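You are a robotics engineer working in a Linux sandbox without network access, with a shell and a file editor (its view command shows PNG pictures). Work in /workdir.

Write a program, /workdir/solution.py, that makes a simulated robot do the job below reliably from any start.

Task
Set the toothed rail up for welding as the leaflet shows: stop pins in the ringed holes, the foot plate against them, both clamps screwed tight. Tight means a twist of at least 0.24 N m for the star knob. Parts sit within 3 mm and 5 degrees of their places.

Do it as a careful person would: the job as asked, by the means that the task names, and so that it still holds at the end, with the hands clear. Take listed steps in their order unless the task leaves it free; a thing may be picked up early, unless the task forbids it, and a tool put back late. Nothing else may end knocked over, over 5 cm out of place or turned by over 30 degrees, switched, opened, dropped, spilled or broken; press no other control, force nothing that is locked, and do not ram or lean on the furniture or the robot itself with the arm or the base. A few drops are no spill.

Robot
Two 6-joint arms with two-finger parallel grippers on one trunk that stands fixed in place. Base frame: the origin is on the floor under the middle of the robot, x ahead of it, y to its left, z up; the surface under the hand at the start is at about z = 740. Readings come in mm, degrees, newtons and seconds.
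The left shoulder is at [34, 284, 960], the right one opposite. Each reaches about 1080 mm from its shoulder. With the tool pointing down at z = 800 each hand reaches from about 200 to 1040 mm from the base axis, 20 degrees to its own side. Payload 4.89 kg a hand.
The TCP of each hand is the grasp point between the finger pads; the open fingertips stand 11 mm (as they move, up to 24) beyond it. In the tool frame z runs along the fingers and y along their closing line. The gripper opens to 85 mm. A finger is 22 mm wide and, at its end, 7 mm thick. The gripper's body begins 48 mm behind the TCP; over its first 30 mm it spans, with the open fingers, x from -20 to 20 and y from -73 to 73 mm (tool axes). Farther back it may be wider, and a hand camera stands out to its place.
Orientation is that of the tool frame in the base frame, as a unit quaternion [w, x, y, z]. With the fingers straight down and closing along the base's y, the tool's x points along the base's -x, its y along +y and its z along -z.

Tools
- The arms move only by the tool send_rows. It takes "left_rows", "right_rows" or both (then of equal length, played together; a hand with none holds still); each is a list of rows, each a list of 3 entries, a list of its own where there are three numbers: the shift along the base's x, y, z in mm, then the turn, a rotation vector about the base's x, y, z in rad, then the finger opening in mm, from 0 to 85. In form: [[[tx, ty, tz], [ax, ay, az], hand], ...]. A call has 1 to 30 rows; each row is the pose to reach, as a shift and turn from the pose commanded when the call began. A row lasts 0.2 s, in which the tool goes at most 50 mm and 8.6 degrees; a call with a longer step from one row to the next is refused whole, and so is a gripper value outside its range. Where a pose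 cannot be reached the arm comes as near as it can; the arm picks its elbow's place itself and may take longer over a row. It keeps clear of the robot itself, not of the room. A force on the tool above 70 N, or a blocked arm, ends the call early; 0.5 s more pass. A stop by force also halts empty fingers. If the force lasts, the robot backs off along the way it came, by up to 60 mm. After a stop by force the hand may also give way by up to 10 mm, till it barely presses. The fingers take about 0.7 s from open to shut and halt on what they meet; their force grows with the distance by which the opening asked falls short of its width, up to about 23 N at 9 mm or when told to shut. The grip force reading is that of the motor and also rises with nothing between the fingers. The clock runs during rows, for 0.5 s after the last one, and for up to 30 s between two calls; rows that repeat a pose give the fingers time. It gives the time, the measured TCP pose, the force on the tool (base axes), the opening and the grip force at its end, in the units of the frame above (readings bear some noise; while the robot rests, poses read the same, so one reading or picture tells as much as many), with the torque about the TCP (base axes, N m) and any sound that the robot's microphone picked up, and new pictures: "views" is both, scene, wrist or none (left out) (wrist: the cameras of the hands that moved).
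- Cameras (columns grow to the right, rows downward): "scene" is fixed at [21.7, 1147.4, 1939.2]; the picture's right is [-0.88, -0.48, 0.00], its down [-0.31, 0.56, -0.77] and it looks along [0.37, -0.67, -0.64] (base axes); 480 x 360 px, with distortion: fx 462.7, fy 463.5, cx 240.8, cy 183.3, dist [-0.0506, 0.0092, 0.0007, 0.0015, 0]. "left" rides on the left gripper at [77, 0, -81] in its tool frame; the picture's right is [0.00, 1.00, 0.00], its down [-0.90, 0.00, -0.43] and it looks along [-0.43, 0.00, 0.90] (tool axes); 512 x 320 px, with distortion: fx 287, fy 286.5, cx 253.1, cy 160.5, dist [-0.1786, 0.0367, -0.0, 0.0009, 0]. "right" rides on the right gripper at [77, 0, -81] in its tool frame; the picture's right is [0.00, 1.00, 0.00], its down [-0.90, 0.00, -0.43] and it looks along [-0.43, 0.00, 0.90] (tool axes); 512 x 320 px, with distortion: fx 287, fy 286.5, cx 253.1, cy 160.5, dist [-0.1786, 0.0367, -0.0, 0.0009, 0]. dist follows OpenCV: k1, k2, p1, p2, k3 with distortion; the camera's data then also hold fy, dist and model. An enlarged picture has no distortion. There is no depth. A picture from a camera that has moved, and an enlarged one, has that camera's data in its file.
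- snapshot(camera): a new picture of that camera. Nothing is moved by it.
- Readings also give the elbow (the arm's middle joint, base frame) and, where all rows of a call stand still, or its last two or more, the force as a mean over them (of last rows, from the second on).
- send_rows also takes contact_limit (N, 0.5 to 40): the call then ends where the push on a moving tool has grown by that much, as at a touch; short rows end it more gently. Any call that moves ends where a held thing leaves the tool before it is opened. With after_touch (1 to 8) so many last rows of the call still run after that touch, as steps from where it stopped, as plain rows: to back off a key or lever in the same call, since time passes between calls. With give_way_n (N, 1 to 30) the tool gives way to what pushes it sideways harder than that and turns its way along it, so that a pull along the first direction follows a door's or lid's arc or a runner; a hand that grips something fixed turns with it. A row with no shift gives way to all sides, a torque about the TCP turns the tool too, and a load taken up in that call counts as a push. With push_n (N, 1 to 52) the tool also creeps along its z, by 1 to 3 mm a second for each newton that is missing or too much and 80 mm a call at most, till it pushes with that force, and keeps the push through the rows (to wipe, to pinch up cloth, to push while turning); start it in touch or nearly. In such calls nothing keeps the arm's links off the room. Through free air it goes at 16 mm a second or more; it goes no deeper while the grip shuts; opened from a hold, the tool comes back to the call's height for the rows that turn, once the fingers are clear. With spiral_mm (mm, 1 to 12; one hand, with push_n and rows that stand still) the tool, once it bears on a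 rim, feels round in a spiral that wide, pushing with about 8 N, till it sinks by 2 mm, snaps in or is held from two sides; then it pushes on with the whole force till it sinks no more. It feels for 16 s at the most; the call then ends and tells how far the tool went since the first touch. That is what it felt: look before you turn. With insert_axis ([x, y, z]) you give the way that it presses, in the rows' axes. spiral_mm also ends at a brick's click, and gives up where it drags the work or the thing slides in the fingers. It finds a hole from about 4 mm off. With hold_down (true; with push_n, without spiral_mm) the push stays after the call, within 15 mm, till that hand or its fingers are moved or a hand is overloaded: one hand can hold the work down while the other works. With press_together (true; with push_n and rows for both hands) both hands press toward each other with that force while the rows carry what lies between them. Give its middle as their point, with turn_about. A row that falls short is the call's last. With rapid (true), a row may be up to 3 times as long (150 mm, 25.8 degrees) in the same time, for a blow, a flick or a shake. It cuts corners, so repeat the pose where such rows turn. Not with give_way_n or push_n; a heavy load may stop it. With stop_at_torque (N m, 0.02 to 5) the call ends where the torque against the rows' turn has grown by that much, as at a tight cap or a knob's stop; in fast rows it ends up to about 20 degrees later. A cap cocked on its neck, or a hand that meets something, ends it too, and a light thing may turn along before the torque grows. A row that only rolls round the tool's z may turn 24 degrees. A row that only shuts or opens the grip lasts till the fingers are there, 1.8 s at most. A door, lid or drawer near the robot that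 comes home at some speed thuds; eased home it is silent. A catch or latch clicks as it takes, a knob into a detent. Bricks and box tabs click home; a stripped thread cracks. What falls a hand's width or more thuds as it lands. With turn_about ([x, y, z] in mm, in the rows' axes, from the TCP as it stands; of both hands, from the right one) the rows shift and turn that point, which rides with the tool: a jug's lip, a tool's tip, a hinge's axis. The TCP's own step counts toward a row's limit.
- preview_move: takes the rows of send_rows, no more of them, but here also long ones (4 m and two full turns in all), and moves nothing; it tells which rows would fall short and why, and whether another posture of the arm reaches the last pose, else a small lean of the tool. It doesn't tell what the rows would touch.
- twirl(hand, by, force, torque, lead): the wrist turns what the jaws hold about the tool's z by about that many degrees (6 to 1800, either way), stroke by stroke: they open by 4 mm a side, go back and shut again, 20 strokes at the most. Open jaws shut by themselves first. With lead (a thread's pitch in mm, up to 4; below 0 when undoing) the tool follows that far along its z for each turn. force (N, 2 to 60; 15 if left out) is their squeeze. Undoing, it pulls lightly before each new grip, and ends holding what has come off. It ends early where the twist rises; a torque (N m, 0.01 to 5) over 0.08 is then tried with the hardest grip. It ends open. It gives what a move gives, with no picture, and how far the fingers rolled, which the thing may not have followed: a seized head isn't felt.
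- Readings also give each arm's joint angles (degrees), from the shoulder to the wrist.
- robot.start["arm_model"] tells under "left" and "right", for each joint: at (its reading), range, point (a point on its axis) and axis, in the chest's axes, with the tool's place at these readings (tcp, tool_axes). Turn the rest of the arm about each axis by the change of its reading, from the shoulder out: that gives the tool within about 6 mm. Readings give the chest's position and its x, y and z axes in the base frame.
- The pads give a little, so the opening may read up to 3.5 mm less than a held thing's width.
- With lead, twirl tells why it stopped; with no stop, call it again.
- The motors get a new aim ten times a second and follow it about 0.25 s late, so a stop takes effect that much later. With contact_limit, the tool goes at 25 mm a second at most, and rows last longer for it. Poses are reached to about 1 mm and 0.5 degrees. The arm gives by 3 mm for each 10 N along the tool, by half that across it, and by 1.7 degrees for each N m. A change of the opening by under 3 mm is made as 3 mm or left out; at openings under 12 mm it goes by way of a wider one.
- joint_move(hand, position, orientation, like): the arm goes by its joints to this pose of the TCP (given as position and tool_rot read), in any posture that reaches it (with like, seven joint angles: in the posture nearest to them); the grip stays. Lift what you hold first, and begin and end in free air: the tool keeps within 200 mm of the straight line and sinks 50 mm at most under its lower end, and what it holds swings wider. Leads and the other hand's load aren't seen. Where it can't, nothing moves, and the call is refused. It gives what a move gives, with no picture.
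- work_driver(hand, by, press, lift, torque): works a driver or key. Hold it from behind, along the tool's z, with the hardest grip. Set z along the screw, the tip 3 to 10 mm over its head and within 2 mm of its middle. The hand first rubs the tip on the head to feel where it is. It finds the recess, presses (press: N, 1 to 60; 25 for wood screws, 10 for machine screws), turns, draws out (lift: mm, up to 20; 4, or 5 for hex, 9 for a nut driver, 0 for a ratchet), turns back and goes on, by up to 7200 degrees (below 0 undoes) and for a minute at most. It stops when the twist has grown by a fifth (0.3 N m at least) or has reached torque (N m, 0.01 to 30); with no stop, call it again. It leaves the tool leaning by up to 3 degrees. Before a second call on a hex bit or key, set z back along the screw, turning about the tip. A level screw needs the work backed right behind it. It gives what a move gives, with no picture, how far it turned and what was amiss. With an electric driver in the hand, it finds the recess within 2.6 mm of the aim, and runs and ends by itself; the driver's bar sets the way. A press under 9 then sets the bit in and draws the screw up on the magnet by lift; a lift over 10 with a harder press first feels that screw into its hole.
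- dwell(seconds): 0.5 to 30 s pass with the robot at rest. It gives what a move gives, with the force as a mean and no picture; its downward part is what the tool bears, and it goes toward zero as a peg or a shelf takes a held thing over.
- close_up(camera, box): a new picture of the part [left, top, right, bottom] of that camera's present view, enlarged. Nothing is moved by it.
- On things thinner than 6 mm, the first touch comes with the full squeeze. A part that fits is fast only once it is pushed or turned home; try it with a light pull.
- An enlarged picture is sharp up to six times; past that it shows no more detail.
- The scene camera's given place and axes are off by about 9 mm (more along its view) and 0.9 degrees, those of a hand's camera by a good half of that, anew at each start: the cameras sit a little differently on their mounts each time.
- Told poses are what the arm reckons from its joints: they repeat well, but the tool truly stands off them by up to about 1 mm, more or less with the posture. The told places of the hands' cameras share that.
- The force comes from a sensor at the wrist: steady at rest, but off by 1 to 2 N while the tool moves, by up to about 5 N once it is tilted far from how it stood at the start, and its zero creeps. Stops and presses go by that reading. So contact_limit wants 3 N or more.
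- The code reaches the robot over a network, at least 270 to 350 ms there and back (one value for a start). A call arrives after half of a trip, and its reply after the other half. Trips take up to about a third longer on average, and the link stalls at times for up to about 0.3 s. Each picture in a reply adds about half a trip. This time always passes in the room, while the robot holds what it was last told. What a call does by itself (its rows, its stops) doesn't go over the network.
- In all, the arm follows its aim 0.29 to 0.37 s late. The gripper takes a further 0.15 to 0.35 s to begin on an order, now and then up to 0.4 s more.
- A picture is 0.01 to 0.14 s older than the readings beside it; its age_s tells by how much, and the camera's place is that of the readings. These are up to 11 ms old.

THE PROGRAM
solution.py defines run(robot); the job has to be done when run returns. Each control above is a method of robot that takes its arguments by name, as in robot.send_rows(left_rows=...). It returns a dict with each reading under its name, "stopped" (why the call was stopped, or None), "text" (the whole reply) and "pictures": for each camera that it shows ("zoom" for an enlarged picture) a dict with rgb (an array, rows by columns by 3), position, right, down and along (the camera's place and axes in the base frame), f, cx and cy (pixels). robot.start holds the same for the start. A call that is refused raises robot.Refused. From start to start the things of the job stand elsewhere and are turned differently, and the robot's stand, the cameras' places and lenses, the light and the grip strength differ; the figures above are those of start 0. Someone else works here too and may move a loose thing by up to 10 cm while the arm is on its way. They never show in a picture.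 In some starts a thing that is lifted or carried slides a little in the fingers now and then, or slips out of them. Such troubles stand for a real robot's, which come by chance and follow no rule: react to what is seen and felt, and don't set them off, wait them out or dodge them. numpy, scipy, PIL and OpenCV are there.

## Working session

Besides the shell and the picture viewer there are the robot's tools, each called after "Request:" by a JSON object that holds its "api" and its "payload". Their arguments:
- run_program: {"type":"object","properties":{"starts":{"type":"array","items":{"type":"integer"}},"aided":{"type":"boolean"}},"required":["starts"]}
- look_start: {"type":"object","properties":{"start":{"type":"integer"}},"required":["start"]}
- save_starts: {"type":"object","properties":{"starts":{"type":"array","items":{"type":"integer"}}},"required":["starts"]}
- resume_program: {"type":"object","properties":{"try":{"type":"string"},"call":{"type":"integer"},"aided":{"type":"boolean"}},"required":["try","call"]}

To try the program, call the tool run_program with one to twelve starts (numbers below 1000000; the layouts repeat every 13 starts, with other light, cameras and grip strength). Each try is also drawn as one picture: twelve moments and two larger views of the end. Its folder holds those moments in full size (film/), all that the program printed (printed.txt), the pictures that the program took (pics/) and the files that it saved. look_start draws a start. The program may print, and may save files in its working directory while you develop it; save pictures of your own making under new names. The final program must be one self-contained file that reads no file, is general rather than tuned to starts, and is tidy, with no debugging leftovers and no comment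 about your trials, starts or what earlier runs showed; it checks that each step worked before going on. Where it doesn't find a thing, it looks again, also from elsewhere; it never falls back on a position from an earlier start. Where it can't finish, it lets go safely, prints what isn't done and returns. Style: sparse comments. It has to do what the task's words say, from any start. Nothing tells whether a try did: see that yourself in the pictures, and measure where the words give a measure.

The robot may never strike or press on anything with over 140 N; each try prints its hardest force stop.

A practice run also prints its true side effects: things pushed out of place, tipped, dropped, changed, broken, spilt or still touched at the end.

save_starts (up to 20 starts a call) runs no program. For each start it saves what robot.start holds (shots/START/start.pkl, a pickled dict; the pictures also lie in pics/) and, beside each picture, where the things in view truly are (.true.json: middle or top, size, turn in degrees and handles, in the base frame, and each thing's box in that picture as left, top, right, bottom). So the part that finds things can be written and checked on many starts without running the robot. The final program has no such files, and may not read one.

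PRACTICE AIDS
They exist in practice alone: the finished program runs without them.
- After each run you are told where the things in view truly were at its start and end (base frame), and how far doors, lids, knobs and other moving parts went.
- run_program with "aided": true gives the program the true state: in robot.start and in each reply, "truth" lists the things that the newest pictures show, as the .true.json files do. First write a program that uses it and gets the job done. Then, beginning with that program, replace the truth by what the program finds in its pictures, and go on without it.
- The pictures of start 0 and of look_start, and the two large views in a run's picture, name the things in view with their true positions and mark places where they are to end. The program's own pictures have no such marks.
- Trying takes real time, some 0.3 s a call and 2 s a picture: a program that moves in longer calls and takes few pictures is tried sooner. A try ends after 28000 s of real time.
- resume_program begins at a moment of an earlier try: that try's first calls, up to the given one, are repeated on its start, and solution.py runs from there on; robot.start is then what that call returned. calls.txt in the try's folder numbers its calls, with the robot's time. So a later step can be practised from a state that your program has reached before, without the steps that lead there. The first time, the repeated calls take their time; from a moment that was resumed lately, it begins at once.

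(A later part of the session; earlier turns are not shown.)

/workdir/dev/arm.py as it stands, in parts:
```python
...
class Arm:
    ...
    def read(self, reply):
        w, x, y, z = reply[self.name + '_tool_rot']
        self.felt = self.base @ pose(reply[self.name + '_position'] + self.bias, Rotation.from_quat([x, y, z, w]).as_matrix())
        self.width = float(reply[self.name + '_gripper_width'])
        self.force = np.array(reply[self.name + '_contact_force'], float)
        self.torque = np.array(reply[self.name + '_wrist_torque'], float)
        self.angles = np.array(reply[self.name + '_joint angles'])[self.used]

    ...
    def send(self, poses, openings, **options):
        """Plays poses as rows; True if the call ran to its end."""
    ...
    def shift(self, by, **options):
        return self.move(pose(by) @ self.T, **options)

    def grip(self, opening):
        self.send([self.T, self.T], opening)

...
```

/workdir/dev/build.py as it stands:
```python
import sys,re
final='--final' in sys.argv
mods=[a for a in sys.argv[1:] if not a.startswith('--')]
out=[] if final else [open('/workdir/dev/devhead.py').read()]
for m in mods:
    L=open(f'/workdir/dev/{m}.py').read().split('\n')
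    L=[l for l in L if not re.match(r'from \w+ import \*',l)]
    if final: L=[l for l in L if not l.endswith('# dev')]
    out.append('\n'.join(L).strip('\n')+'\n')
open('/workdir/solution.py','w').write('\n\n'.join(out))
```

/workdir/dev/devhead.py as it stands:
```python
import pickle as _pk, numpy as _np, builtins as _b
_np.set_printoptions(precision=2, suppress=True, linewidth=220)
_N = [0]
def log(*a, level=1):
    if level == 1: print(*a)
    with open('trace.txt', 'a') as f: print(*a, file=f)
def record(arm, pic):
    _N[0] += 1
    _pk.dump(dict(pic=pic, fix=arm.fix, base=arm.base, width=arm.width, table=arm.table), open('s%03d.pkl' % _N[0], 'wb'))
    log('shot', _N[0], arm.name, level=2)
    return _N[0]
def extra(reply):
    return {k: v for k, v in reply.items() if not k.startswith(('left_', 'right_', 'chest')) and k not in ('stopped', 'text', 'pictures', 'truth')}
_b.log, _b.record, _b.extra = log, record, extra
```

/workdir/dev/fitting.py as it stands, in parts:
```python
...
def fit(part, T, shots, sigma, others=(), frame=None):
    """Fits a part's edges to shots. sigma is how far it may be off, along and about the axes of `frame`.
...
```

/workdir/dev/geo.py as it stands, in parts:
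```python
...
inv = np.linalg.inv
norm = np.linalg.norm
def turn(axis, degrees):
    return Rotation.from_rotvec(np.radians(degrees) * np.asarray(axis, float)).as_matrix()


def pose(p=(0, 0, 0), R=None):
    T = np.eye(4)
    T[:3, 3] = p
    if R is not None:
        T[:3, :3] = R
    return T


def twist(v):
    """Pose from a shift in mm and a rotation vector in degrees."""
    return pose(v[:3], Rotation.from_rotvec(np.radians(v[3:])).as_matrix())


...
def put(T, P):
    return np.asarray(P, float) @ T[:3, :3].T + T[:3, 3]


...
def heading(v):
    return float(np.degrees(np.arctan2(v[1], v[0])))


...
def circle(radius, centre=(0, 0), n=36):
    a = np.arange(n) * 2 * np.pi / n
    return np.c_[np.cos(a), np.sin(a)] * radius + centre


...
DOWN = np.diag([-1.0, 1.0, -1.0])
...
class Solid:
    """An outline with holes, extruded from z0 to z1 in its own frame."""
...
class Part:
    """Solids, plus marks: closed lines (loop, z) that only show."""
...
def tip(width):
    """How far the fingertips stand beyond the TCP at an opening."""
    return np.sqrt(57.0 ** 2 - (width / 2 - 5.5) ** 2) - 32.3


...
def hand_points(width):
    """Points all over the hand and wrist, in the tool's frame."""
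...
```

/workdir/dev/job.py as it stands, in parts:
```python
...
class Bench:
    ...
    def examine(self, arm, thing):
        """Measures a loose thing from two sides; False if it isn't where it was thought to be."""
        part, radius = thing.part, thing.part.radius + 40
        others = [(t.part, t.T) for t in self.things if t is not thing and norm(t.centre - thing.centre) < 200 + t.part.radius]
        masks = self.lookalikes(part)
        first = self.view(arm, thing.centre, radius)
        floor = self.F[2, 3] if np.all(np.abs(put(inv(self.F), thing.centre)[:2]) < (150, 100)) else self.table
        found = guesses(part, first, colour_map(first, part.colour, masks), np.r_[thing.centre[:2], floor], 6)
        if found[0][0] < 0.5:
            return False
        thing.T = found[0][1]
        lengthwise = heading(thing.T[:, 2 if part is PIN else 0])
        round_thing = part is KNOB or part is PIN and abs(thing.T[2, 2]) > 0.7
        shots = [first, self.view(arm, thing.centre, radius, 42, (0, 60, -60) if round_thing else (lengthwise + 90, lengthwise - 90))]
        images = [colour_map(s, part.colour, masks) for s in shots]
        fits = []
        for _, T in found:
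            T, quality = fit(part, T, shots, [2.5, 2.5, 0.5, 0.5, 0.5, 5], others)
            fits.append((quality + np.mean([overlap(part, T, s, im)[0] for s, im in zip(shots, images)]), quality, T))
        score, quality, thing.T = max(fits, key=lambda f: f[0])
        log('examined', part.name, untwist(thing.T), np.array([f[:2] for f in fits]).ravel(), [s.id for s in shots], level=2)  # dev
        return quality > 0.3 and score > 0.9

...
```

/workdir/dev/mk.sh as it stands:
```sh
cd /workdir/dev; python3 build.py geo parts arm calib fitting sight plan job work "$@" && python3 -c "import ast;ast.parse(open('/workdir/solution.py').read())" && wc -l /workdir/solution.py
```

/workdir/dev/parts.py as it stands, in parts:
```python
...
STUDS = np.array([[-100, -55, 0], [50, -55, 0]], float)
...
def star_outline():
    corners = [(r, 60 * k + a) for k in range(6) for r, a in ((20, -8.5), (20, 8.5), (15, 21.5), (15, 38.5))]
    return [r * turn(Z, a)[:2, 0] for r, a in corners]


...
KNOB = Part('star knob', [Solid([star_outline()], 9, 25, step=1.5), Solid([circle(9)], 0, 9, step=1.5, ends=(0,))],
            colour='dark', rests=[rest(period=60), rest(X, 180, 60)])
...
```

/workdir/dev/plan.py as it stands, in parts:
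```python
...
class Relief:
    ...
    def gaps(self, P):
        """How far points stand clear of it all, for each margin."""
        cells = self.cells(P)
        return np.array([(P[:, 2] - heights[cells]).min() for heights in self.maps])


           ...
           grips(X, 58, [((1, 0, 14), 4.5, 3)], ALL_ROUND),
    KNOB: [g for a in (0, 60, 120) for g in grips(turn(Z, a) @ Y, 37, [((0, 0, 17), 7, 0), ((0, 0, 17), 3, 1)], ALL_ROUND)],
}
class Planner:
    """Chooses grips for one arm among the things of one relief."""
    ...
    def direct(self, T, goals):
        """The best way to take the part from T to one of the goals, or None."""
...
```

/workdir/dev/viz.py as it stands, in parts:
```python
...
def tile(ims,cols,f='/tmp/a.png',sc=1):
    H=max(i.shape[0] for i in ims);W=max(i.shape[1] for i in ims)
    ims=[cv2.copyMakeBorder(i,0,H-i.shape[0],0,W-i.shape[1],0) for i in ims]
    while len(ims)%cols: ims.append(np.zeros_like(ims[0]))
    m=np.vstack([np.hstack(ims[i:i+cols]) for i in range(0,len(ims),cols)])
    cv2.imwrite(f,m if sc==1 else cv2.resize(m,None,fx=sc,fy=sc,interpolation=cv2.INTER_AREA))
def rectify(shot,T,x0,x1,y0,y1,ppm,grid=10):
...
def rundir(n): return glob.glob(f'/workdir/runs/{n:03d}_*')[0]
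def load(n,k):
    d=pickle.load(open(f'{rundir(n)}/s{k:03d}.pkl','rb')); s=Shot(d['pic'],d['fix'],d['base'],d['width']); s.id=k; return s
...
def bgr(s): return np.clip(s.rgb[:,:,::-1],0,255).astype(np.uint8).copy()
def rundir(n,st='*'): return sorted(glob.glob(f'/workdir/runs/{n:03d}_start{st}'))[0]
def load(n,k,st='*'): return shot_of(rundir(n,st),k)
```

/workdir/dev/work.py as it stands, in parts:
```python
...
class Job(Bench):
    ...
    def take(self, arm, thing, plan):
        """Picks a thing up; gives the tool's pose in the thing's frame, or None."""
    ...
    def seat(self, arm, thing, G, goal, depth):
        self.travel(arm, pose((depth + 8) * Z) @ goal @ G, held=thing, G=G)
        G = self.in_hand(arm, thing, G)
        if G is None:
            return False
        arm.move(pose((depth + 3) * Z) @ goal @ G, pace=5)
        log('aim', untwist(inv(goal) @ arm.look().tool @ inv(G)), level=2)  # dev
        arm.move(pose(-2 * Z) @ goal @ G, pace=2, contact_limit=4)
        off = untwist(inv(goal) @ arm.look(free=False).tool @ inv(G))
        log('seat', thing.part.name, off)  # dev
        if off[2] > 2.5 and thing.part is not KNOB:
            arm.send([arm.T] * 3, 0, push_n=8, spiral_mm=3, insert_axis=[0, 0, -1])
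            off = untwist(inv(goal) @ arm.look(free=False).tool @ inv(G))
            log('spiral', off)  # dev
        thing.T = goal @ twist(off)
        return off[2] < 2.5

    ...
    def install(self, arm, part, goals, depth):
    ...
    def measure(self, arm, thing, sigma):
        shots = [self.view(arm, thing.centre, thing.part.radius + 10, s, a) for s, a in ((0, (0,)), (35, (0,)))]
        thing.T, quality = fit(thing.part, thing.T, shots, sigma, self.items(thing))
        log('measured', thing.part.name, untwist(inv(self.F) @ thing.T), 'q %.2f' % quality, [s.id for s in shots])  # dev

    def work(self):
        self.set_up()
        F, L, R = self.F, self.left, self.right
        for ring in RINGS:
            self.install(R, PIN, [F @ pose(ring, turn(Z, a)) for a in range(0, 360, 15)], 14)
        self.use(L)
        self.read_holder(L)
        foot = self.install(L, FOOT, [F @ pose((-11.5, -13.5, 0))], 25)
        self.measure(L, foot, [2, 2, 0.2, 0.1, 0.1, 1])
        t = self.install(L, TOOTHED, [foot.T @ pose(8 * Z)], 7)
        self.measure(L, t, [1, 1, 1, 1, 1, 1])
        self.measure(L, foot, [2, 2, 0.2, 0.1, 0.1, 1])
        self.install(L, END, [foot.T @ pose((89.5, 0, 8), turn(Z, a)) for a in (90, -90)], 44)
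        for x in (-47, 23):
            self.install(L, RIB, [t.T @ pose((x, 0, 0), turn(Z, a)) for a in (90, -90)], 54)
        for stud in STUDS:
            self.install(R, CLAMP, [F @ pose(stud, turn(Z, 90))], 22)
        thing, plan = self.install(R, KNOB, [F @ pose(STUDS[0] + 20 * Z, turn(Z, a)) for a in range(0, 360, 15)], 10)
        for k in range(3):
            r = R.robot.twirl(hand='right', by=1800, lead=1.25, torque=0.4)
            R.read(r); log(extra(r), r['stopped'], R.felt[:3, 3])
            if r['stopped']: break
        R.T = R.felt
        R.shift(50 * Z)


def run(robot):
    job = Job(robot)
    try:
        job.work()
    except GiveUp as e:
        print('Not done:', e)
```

```bash
cd /workdir; tail -22 runs/011_start8/trace.txt | cut -c1-220; cd dev; python3 - <<'EOF'
from viz import *
import glob
n=len(glob.glob(rundir(11)+'/s*.pkl'))
tile([bgr(load(11,k)) for k in range(n-5,n+1)],3)
EOF
```

```text
send right 5 {'contact_limit': 5} [  0.   0. -14.] F [0.4, 0.0, -0.3] [0.01, 0.06, 0.02] w 49.1  {'clock': 507.2, "right joints allow a turn about the tool's z of": [150.0, -190.0]}
send right 2 {} [0. 0. 0.] F [0.7, -0.3, -0.2] [0.05, 0.11, 0.01] w 34.9  {'clock': 509.7, "right joints allow a turn about the tool's z of": [150.0, -190.0]}
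shot 105 right
gripped 34.9 [ 0.7 -0.3 -0.2] 105
send right 6 {} [ 0.  0. 30.] F [0.3, -0.1, -1.7] [0.01, 0.04, 0.01] w 34.9  {'clock': 512.3, "right joints allow a turn about the tool's z of": [150.0, -190.0]}
shot 106 right
in hand [ 0.09 -0.02 -0.1   0.    0.06  0.04] q 0.36 34.9 106
send right 1 {} [0.   0.   9.87] F [0.3, -0.3, -1.5] [0.04, 0.05, 0.01] w 34.9  {'clock': 514.0, "right joints allow a turn about the tool's z of": [150.0, -190.0]}
send right 11 {} [-180.37  218.88   51.44] F [0.3, -0.4, -1.2] [0.07, 0.04, 0.01] w 34.9  {'clock': 517.1, "right joints allow a turn about the tool's z of": [120.0, -220.0]}
send right 1 {} [  0.    -0.   -16.74] F [0.0, 0.0, -0.7] [0.0, 0.01, 0.02] w 34.9  {'clock': 518.2, "right joints allow a turn about the tool's z of": [120.0, -220.0]}
shot 107 right
in hand [ 0.1  -0.02 -0.14  0.01  0.11 -0.06] q 0.37 34.9 107
send right 3 {} [ 0.06  0.03 -5.12] F [-0.1, -0.2, -0.8] [0.02, 0.0, 0.02] w 34.9  {'clock': 520.2, "right joints allow a turn about the tool's z of": [120.0, -220.0]}
shot 108 right
aim [ 0.19 -0.04 12.82 -0.05 -0.27  0.19]
send right 8 {'contact_limit': 4} [ -0.     0.   -14.98] F [-0.4, 0.1, 0.0] [0.02, -0.01, 0.02] w 34.9 stopped in row 4 (right hand): the force on the tool changed by as much as was asked; the commanded pose now lies on 
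shot 109 right
seat star knob [-0.36  0.69  8.87 -0.07 -0.31  0.18]
{'clock': 591.7, 'fingers rolled': 1000.0, 'strokes': 7} None [638.08 120.1  835.12]
{'clock': 658.8, 'fingers rolled': 900.0, 'strokes': 6} None [637.48 119.71 832.72]
{'clock': 696.3, 'fingers rolled': 280.0, 'strokes': 4} the twist at the wrist rose to the torque asked for [637.98 120.51 832.82]
send right 3 {} [ 0.  0. 50.] F [0.2, -0.1, -0.8] [0.02, 0.02, 0.01] w 0.0  {'clock': 698.5, "right joints allow a turn about the tool's z of": [150.0, -190.0]}
```

View /tmp/a.png

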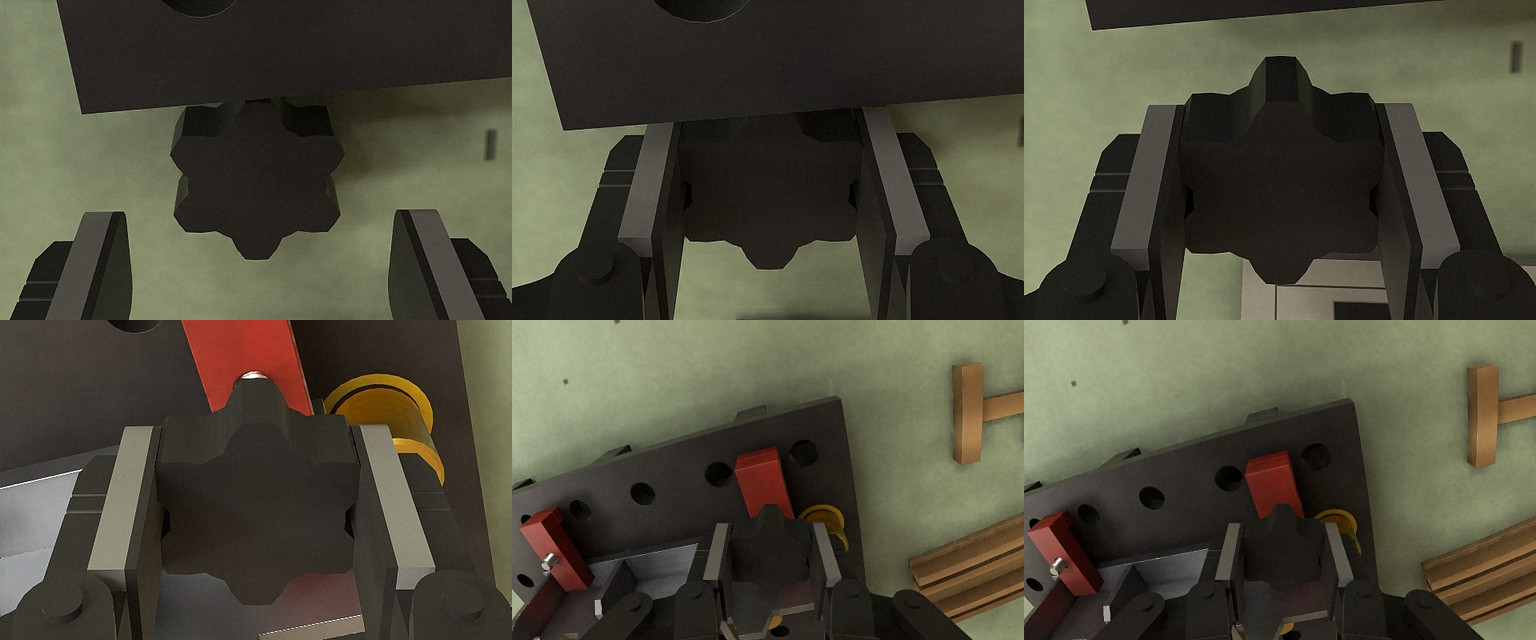

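```bash
cd /workdir/dev; grep "examined star" ../runs/011_start8/trace.txt; python3 - <<'EOF'
from viz import *
from sight import *
import re
l=[l for l in open(rundir(11)+'/trace.txt') if l.startswith('examined star')][0]
v=np.array(l[l.index('[')+1:l.index(']')].split(),float); ids=eval(l[l.rindex('['):])
shots=[load(11,k) for k in ids+[104]]
T=twist(v)
best=[]
def outline(r1,a1,r0,a0): return [r*turn(Z,60*k+a)[:2,0] for k in range(6) for r,a in ((r1,-a1),(r1,a1),(r0,a0),(r0,30),(r0,60-a0))]
for r1 in (19,19.4,19.8):
  for a1 in (5.5,7,8.5):
    for r0 in (14.6,15,15.4):
      for a0 in (18,20,22):
        p=Part('k',[Solid([outline(r1,a1,r0,a0)],9,25,step=1),Solid([circle(9)],0,9,step=1.5,ends=(0,))])
        U,q=fit(p,T,shots[:2],[.3,.3,.3,.2,.2,.5]); best.append((q,r1,a1,r0,a0,U))
best.sort(key=lambda b:-b[0])
for b in best[:5]: print(b[:5])
U=best[0][5]
tile([rectify(s,U@pose(25*Z),-25,25,-25,25,10,5) for s in shots],3)
EOF
```

```text
examined star knob [818.05 -99.46 739.77   0.04  -0.09  -5.13] [1.48 0.76 0.62 0.18] [102, 103]
(0.47352459824888155, 19.8, 8.5, 15, 22)
(0.4473482735436805, 19.8, 8.5, 15.4, 22)
(0.4337682152940476, 19.8, 7, 15, 22)
(0.42363669856716235, 19.8, 8.5, 15.4, 20)
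(0.4203773302200016, 19.8, 7, 15.4, 22)
```

View /tmp/a.png

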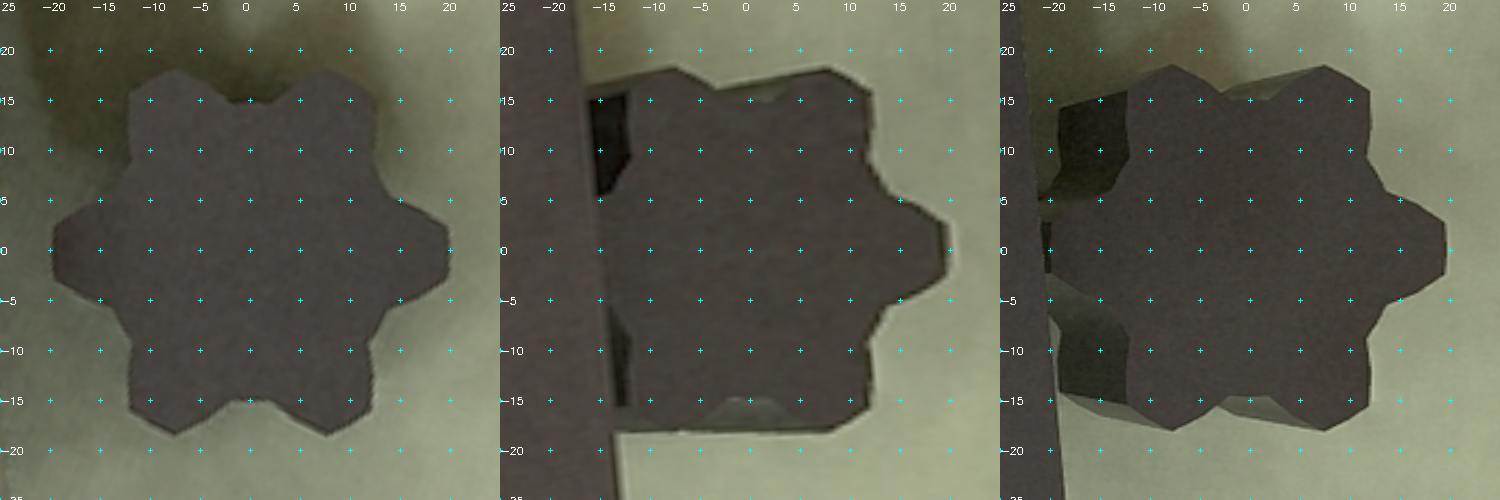

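```bash
cd /workdir/dev; python3 - <<'EOF'
s=open('parts.py').read()
s=s.replace("((20, -8.5), (20, 8.5), (15, 21.5), (15, 38.5))","((20, -7.8), (20, 7.8), (15, 22.4), (15, 37.6))")
open('parts.py','w').write(s)
s=open('plan.py').read()
s=s.replace("turn(Z, a) @ Y, 37,","turn(Z, a) @ Y, 35,")
open('plan.py','w').write(s)
s=open('devhead.py').read()
s=s.replace("not k.startswith(('left_', 'right_', 'chest'))","not k.startswith(('left', 'right', 'chest', 'clock'))")
open('devhead.py','w').write(s)
s=open('work.py').read()
i=s.index("        thing, plan = self.install(R, KNOB"); j=s.index("\n\ndef run")
s=s[:i]+'''        for stud in STUDS:
            self.screw(R, stud)

    def screw(self, arm, stud):
        centre = put(self.F, stud)
        relief = self.relief()

        def at(angle, height=31):
            return pose(centre + (height + tip(35)) * Z, turn(Z, angle) @ DOWN)

        def room(angle):
            P = np.vstack([put(at(angle - a), hand_points(47)) for a in range(-6, 67, 6)])
            return (relief.gaps(P) > 0.7).sum() - abs(angle - 30) / 400

        log('rooms', [(a, round(room(a))) for a in range(-60, 121, 10)], level=2)
        first = max(range(-60, 121, 5), key=room)
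        log('first', first)
        thing = min([t for t in self.things if t.part is KNOB and not t.placed], key=lambda t: norm(t.centre - centre))
        self.examine(arm, thing)
        plan = Planner(arm, KNOB, self.relief(thing)).direct(thing.T, [pose(centre + 30 * Z, turn(Z, a)) for a in range(0, 360, 15)])
        G = self.take(arm, thing, plan)
        goal = pose(centre + 20 * Z, turn(Z, heading((at(first) @ inv(G))[:, 0])))
        self.seat(arm, thing, G, goal, 10)
        thing.placed = True
        arm.shift(-1 * Z)

        def about(angle):
            return pose(centre) @ pose(R=turn(Z, angle)) @ pose(-centre)

        for stroke in range(60):
            start = arm.T
            done = arm.send([about(-a) @ start for a in range(10, 61, 10)], 0, stop_at_torque=0.1)
            log(stroke, heading((arm.felt @ inv(start))[:, 0]), arm.force, arm.torque, arm.width, level=2)
            if not done:
                log('stop', stroke, arm.stop, arm.torque)
                for k in range(25):
                    arm.send([about(-2) @ arm.T], 0)
                    log('   ', round(heading((arm.felt @ inv(start))[:, 0]), 1), arm.torque, arm.force, arm.width, level=2)
                    if abs(arm.torque[2]) > 0.5 or heading((arm.T @ inv(start))[:, 0]) < -66:
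                        break
                if abs(arm.torque[2]) > 0.4:
                    break
            arm.send([arm.T, arm.T], 47)
            angle = heading((arm.T @ inv(at(0)))[:, 0])
            arm.send([at(a) for a in np.linspace(angle, first, 5)[1:]] + [at(first)] * 3, [47] * 5 + [0] * 2)
        arm.grip(47)
        arm.shift(50 * Z)
'''+s[j:]
s=s.replace("log('seat', thing.part.name, off)","log('seat', thing.part.name, off, level=2)").replace("[s.id for s in shots])  # dev","[s.id for s in shots], level=2)  # dev")
open('work.py','w').write(s)
EOF
sh mk.sh
```

```text
1273 /workdir/solution.py
```

Request:
{"api": "run_program", "payload": {"starts": [8], "aided": true}}

```text
start 8: the program crashed; ended at 524 s after 315 calls; force stops 0; side effects: none; picture: runs/012_start8/film.png
truly, at the start (base frame, mm): stop pin middle [837.0, -164.0, 759.0], turned 116.0 degrees; stop pin middle [905.0, -302.0, 759.0], turned -72.0 degrees; stop pin middle [960.0, -374.0, 759.0], turned 72.0 degrees; slotted foot plate middle [631.0, 294.0, 756.0], turned -90.0 degrees; toothed plate middle [818.0, 345.0, 776.0], turned -82.0 degrees; notched rib middle [743.0, 415.0, 767.0], turned -82.0 degrees; notched rib middle [755.0, 334.0, 767.0], turned -82.0 degrees; round-topped end plate middle [767.0, 253.0, 781.0], turned -82.0 degrees; strap clamp middle [615.0, -226.0, 750.0], turned -69.0 degrees; strap clamp middle [637.0, -282.0, 750.0], turned -69.0 degrees; star knob middle [819.0, -99.0, 752.0], turned 25.0 degrees; star knob middle [662.0, -427.0, 752.0], turned 174.0 degrees; batten middle [646.0, -247.0, 744.0], turned -69.0 degrees; pin block middle [788.0, -270.0, 751.0], turned -90.0 degrees; plate rest middle [631.0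, 297.0, 746.0], turned -90.0 degrees; plate holder middle [787.0, 338.0, 751.0], turned -82.0 degrees
truly, at the end (base frame, mm): stop pin middle [668.0, 145.0, 782.0], turned 118.0 degrees; stop pin middle [718.0, 95.0, 782.0], turned -72.0 degrees; stop pin middle [718.0, -5.0, 782.0], turned 72.0 degrees; slotted foot plate middle [681.0, 33.0, 781.0], turned -90.0 degrees; toothed plate middle [681.0, 40.0, 808.0], turned -90.0 degrees; notched rib middle [681.0, 11.0, 806.0], turned -180.0 degrees; notched rib middle [681.0, 81.0, 806.0], turned 180.0 degrees; round-topped end plate middle [681.0, -56.0, 813.0], turned 180.0 degrees; strap clamp middle [639.0, 120.0, 787.0], turned -90.0 degrees; strap clamp middle [639.0, -31.0, 787.0], turned -90.0 degrees; star knob middle [638.0, 120.0, 817.0], turned 0.0 degrees; plate rest middle [631.0, 297.0, 746.0], turned -90.0 degrees; plate holder middle [787.0, 338.0, 751.0], turned -82.0 degrees; leaflet middle [1008.0, 81.0, 873.0], turned -98.0 degrees; batten middle [646.0, -247.0, 744.0], turned -69.0 degrees; pin block middle [788.0, -270.0, 751.0], turned -90.0 degrees
first 30
Traceback (most recent call last):
  File "solution.py", line 1271, in run
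    job.work()
    ~~~~~~~~^^
  File "solution.py", line 1220, in work
    self.screw(R, stud)
    ~~~~~~~~~~^^^^^^^^^
  File "solution.py", line 1263, in screw
    arm.send([at(a) for a in np.linspace(angle, first, 5)[1:]] + [at(first)] * 3, [47] * 5 + [0] * 2)
    ~~~~~~~~^^^^^^^^^^^^^^^^^^^^^^^^^^^^^^^^^^^^^^^^^^^^^^^^^^^^^^^^^^^^^^^^^^^^^^^^^^^^^^^^^^^^^^^^^
  File "solution.py", line 485, in send
    reply = self.robot.send_rows(**self.rows(poses, openings), **options)
Refused: row 1 steps farther than a row can; nothing moved
```

```bash
cd /workdir/dev; sed -i 's/np.linspace(angle, first, 5)\[1:\]\] + \[at(first)\] \* 3, \[47\] \* 5 + \[0\] \* 2)/np.linspace(angle, first, 10)[1:]] + [at(first)] * 3, [47] * 10 + [0] * 2)/; s/for a in range(10, 61, 10)\]/for a in np.linspace(7.5, 60, 8)]/' work.py; sh mk.sh; grep "^rooms" ../runs/012_start8/trace.txt;  tail -5 ../runs/012_start8/trace.txt
```

```text
1273 /workdir/solution.py
rooms [(-60, 0), (-50, 0), (-40, 0), (-30, 0), (-20, 0), (-10, 0), (0, 0), (10, 0), (20, 1), (30, 1), (40, 0), (50, 0), (60, 0), (70, 0), (80, 0), (90, 0), (100, 0), (110, 0), (120, 0)]
seat star knob [ 0.04  0.35  8.56  0.1   0.19 -0.08]
send right 1 {} [ 0.  0. -1.] F [0.1, -0.3, 2.2] [0.02, 0.08, 0.02] w 34.9  {}
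send right 6 {'stop_at_torque': 0.1} [-0.02 -0.26  0.  ] F [-1.0, 2.6, 2.1] [0.18, 0.09, 0.05] w 34.9  {}
0 -60.09069485058992 [-1.   2.6  2.1] [0.18 0.09 0.05] 34.9
send right 2 {} [0. 0. 0.] F [-0.1, 0.0, -0.4] [0.01, -0.01, 0.02] w 46.8  {}
```

Request:
{"api": "run_program", "payload": {"starts": [8], "aided": true}}

```text
start 8: the program ran to its end; ended at 1231 s after 587 calls; force stops 0; side effects: none; picture: runs/013_start8/film.png
truly, at the start (base frame, mm): stop pin middle [837.0, -164.0, 759.0], turned 116.0 degrees; stop pin middle [905.0, -302.0, 759.0], turned -72.0 degrees; stop pin middle [960.0, -374.0, 759.0], turned 72.0 degrees; slotted foot plate middle [631.0, 294.0, 756.0], turned -90.0 degrees; toothed plate middle [818.0, 345.0, 776.0], turned -82.0 degrees; notched rib middle [743.0, 415.0, 767.0], turned -82.0 degrees; notched rib middle [755.0, 334.0, 767.0], turned -82.0 degrees; round-topped end plate middle [767.0, 253.0, 781.0], turned -82.0 degrees; strap clamp middle [615.0, -226.0, 750.0], turned -69.0 degrees; strap clamp middle [637.0, -282.0, 750.0], turned -69.0 degrees; star knob middle [819.0, -99.0, 752.0], turned 25.0 degrees; star knob middle [662.0, -427.0, 752.0], turned 174.0 degrees; batten middle [646.0, -247.0, 744.0], turned -69.0 degrees; pin block middle [788.0, -270.0, 751.0], turned -90.0 degrees; plate rest middle [631.0, 297.0, 746.0], turned -90.0 degrees; plate holder middle [787.0, 338.0, 751.0], turned -82.0 degrees
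truly, at the end (base frame, mm): stop pin middle [668.0, 145.0, 782.0], turned 119.0 degrees; stop pin middle [718.0, 95.0, 782.0], turned -72.0 degrees; stop pin middle [718.0, -5.0, 782.0], turned 72.0 degrees; slotted foot plate middle [681.0, 33.0, 781.0], turned -90.0 degrees; toothed plate middle [682.0, 40.0, 808.0], turned -90.0 degrees; notched rib middle [682.0, 11.0, 806.0], turned 0.0 degrees; notched rib middle [682.0, 80.0, 806.0], turned 0.0 degrees; round-topped end plate middle [681.0, -57.0, 813.0], turned 0.0 degrees; strap clamp middle [639.0, 120.0, 787.0], turned -90.0 degrees; strap clamp middle [639.0, -31.0, 787.0], turned -90.0 degrees; star knob middle [638.0, 120.0, 809.0], turned 30.0 degrees; star knob middle [638.0, -30.0, 809.0], turned 125.0 degrees; batten middle [646.0, -247.0, 744.0], turned -69.0 degrees; pin block middle [788.0, -270.0, 751.0], turned -90.0 degrees; plate rest middle [631.0, 297.0, 746.0], turned -90.0 degrees; leaflet middle [1008.0, 81.0, 873.0], turned -98.0 degrees
first 30
stop 36 stopped in row 2 (right hand): the torque grew by the amount asked; the commanded pose is now the measured one [ 0.02  0.05 -0.06]
first 5
stop 36 stopped in row 2 (right hand): the torque grew by the amount asked; the commanded pose is now the measured one [ 0.    0.01 -0.06]
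```

```bash
cd /workdir; sed -n '/^rooms/,$p' runs/013_start8/trace.txt | grep -v "^send\|^shot" | awk '!/^[0-9]+ /|| $1<3 || $1%8==0' | cut -c1-250
```

```text
rooms [(-60, 0), (-50, 0), (-40, 0), (-30, 0), (-20, 0), (-10, 0), (0, 0), (10, 1), (20, 1), (30, 1), (40, 1), (50, 1), (60, 0), (70, 0), (80, 0), (90, 0), (100, 0), (110, 0), (120, 0)]
first 30
examined star knob [818.15 -99.48 739.74   0.02  -0.08  -5.23] [1.53 0.81 0.61 0.18] [102, 103]
take star knob off [ 0.01 -0.   -0.    0.   -0.01 -0.05] q 0.59 104
gripped 34.9 [0.1 0.  0.1] 105
in hand [-0.24  0.15 -0.16  0.   -0.08  0.03] q 0.46 34.9 106
in hand [ 0.1  -0.   -0.13  0.    0.01  0.01] q 0.32 34.9 107
aim [-0.01 -0.06 12.76  0.05  0.21 -0.19]
seat star knob [-0.08  0.25  8.22  0.04  0.17 -0.19]
0 -59.64882778292574 [-0.1 -0.4  2.1] [0.   0.03 0.05] 34.9
1 -59.77001802273292 [-0.4 -0.1 -0.4] [-0.02 -0.04  0.05] 34.9
2 -59.65900924345606 [-0.3  0.  -0.8] [ 0.   -0.05  0.05] 34.9
8 -59.770143953366585 [ 0.3 -0.3 -0.6] [0.03 0.06 0.05] 34.9
16 -59.76990528658349 [ 0.2 -0.3 -0.4] [0.03 0.03 0.06] 34.9
24 -59.65900924345606 [ 0.5  0.3 -0.5] [-0.01  0.04  0.05] 34.9
32 -59.91030097319546 [ 0.3 -0.5 -0.6] [0.07 0.05 0.07] 34.9
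stop 36 stopped in row 2 (right hand): the torque grew by the amount asked; the commanded pose is now the measured one [ 0.02  0.05 -0.06]
    -4.5 [-0.03  0.02  0.16] [ 0.2  0.1 -0.5] 34.9
    -6.2 [0.02 0.01 0.16] [ 0.1 -0.2 -0.7] 34.9
    -8.1 [0.03 0.01 0.17] [ 0.1 -0.3 -0.7] 34.9
    -10.1 [ 0.05 -0.02  0.21] [ 0.  -0.3 -0.7] 34.9
    -12.1 [0.04 0.03 0.2 ] [ 0.4 -0.1 -0.8] 34.9
    -14.1 [0.   0.03 0.26] [-0.3 -0.2 -0.7] 34.9
    -16.1 [-0.11  0.05  0.26] [ 1.  -2.9 -0.1] 34.9
    -18.1 [0.42 0.04 0.27] [-1.1  0.3 -0.8] 34.9
    -20.0 [-0.37  0.05  0.34] [ 1.4 -1.  -0.4] 34.9
    -21.9 [0.5  0.18 0.32] [-0.6 -2.1  0.7] 34.9
    -23.8 [0.43 0.05 0.34] [-0.6  0.1 -0.7] 34.9
    -26.0 [0.47 0.13 0.24] [-1.  -2.5  1.1] 34.9
    -27.6 [0.28 0.19 0.28] [-1.  -3.   1.3] 34.9
    -29.8 [-0.43 -0.03  0.45] [ 0.3 -0.6 -0.6] 34.9
    -31.6 [0.48 0.08 0.25] [-0.6 -1.9 -0.4] 34.9
    -33.6 [-0.12 -0.03  0.54] [ 1.   1.4 -0.2] 34.9
rooms [(-60, 0), (-50, 0), (-40, 0), (-30, 0), (-20, 0), (-10, 0), (0, 0), (10, 0), (20, 0), (30, 0), (40, 0), (50, 0), (60, 0), (70, 0), (80, 0), (90, 0), (100, 0), (110, 0), (120, 0)]
first 5
examined star knob [ 660.54 -426.58  739.32   -0.03   -0.01   23.76] [1.55 0.68 0.84 0.23] [110, 111]
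take star knob off [ 0.14 -0.01 -0.01  0.   -0.   -0.08] q 0.59 112
gripped 34.9 [ 0.  -0.1 -0.3] 113
in hand [-0.04  0.21 -0.04 -0.04 -0.13  0.05] q 0.53 34.9 114
in hand [ 0.12 -0.03 -0.13 -0.03  0.13 -0.04] q 0.40 34.9 115
aim [-0.02  0.13 13.34 -0.18  0.04 -0.06]
seat star knob [-0.28  0.12  8.1  -0.21  0.08 -0.05]
0 -59.57821773074859 [-4.5  1.2  2.2] [0.01 0.02 0.09] 34.9
1 -59.88355719410137 [-0.3 -0.3 -0.3] [0.   0.   0.08] 34.9
2 -59.88355719410137 [ 0.  -0.3 -0.8] [0.02 0.03 0.07] 34.9
8 -59.78173727160962 [-0.6 -0.3 -1. ] [ 0.03 -0.05  0.08] 34.9
16 -59.72985492351154 [-0.5  0.2 -1. ] [-0.02 -0.06  0.08] 34.9
24 -59.72948595006293 [ 0.   0.1 -0.8] [-0.02  0.02  0.06] 34.9
32 -59.7817676354232 [ 0.   0.  -0.8] [-0.01  0.02  0.08] 34.9
stop 36 stopped in row 2 (right hand): the torque grew by the amount asked; the commanded pose is now the measured one [ 0.    0.01 -0.06]
    -4.1 [0.07 0.02 0.16] [ 0.1 -0.4 -0.7] 34.9
    -6.0 [-0.01  0.05  0.17] [ 0.4  0.  -0.9] 34.9
    -8.0 [0.05 0.02 0.19] [ 0.1 -0.3 -0.7] 34.9
    -9.7 [ 0.   -0.05  0.24] [-0.2  0.  -0.4] 34.9
    -11.8 [0.03 0.01 0.23] [ 0.1 -0.2 -0.6] 34.9
    -13.8 [0.12 0.   0.26] [ 0.6 -0.5 -0.8] 34.9
    -15.8 [ 0.36 -0.07  0.26] [-0.5  0.4 -0.8] 34.9
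    -17.6 [-0.41  0.08  0.35] [ 2.2  0.9 -0.7] 34.9
    -19.5 [-0.01  0.13  0.29] [-0.5 -2.3  0.3] 34.9
    -21.7 [-0.4   0.06  0.39] [ 2.1  1.6 -0.7] 34.9
    -23.5 [-0.4   0.15  0.39] [ 1.7  0.5 -1. ] 34.9
    -25.3 [ 0.43 -0.17  0.46] [-0.8 -0.4 -0.5] 34.9
    -27.6 [ 0.24 -0.01  0.36] [-2.1 -2.   0.9] 34.9
    -29.2 [-0.06  0.19  0.4 ] [-0.7 -1.1  0.9] 34.9
    -31.5 [-0.03 -0.08  0.57] [ 1.6  0.6 -0.5] 34.9
```

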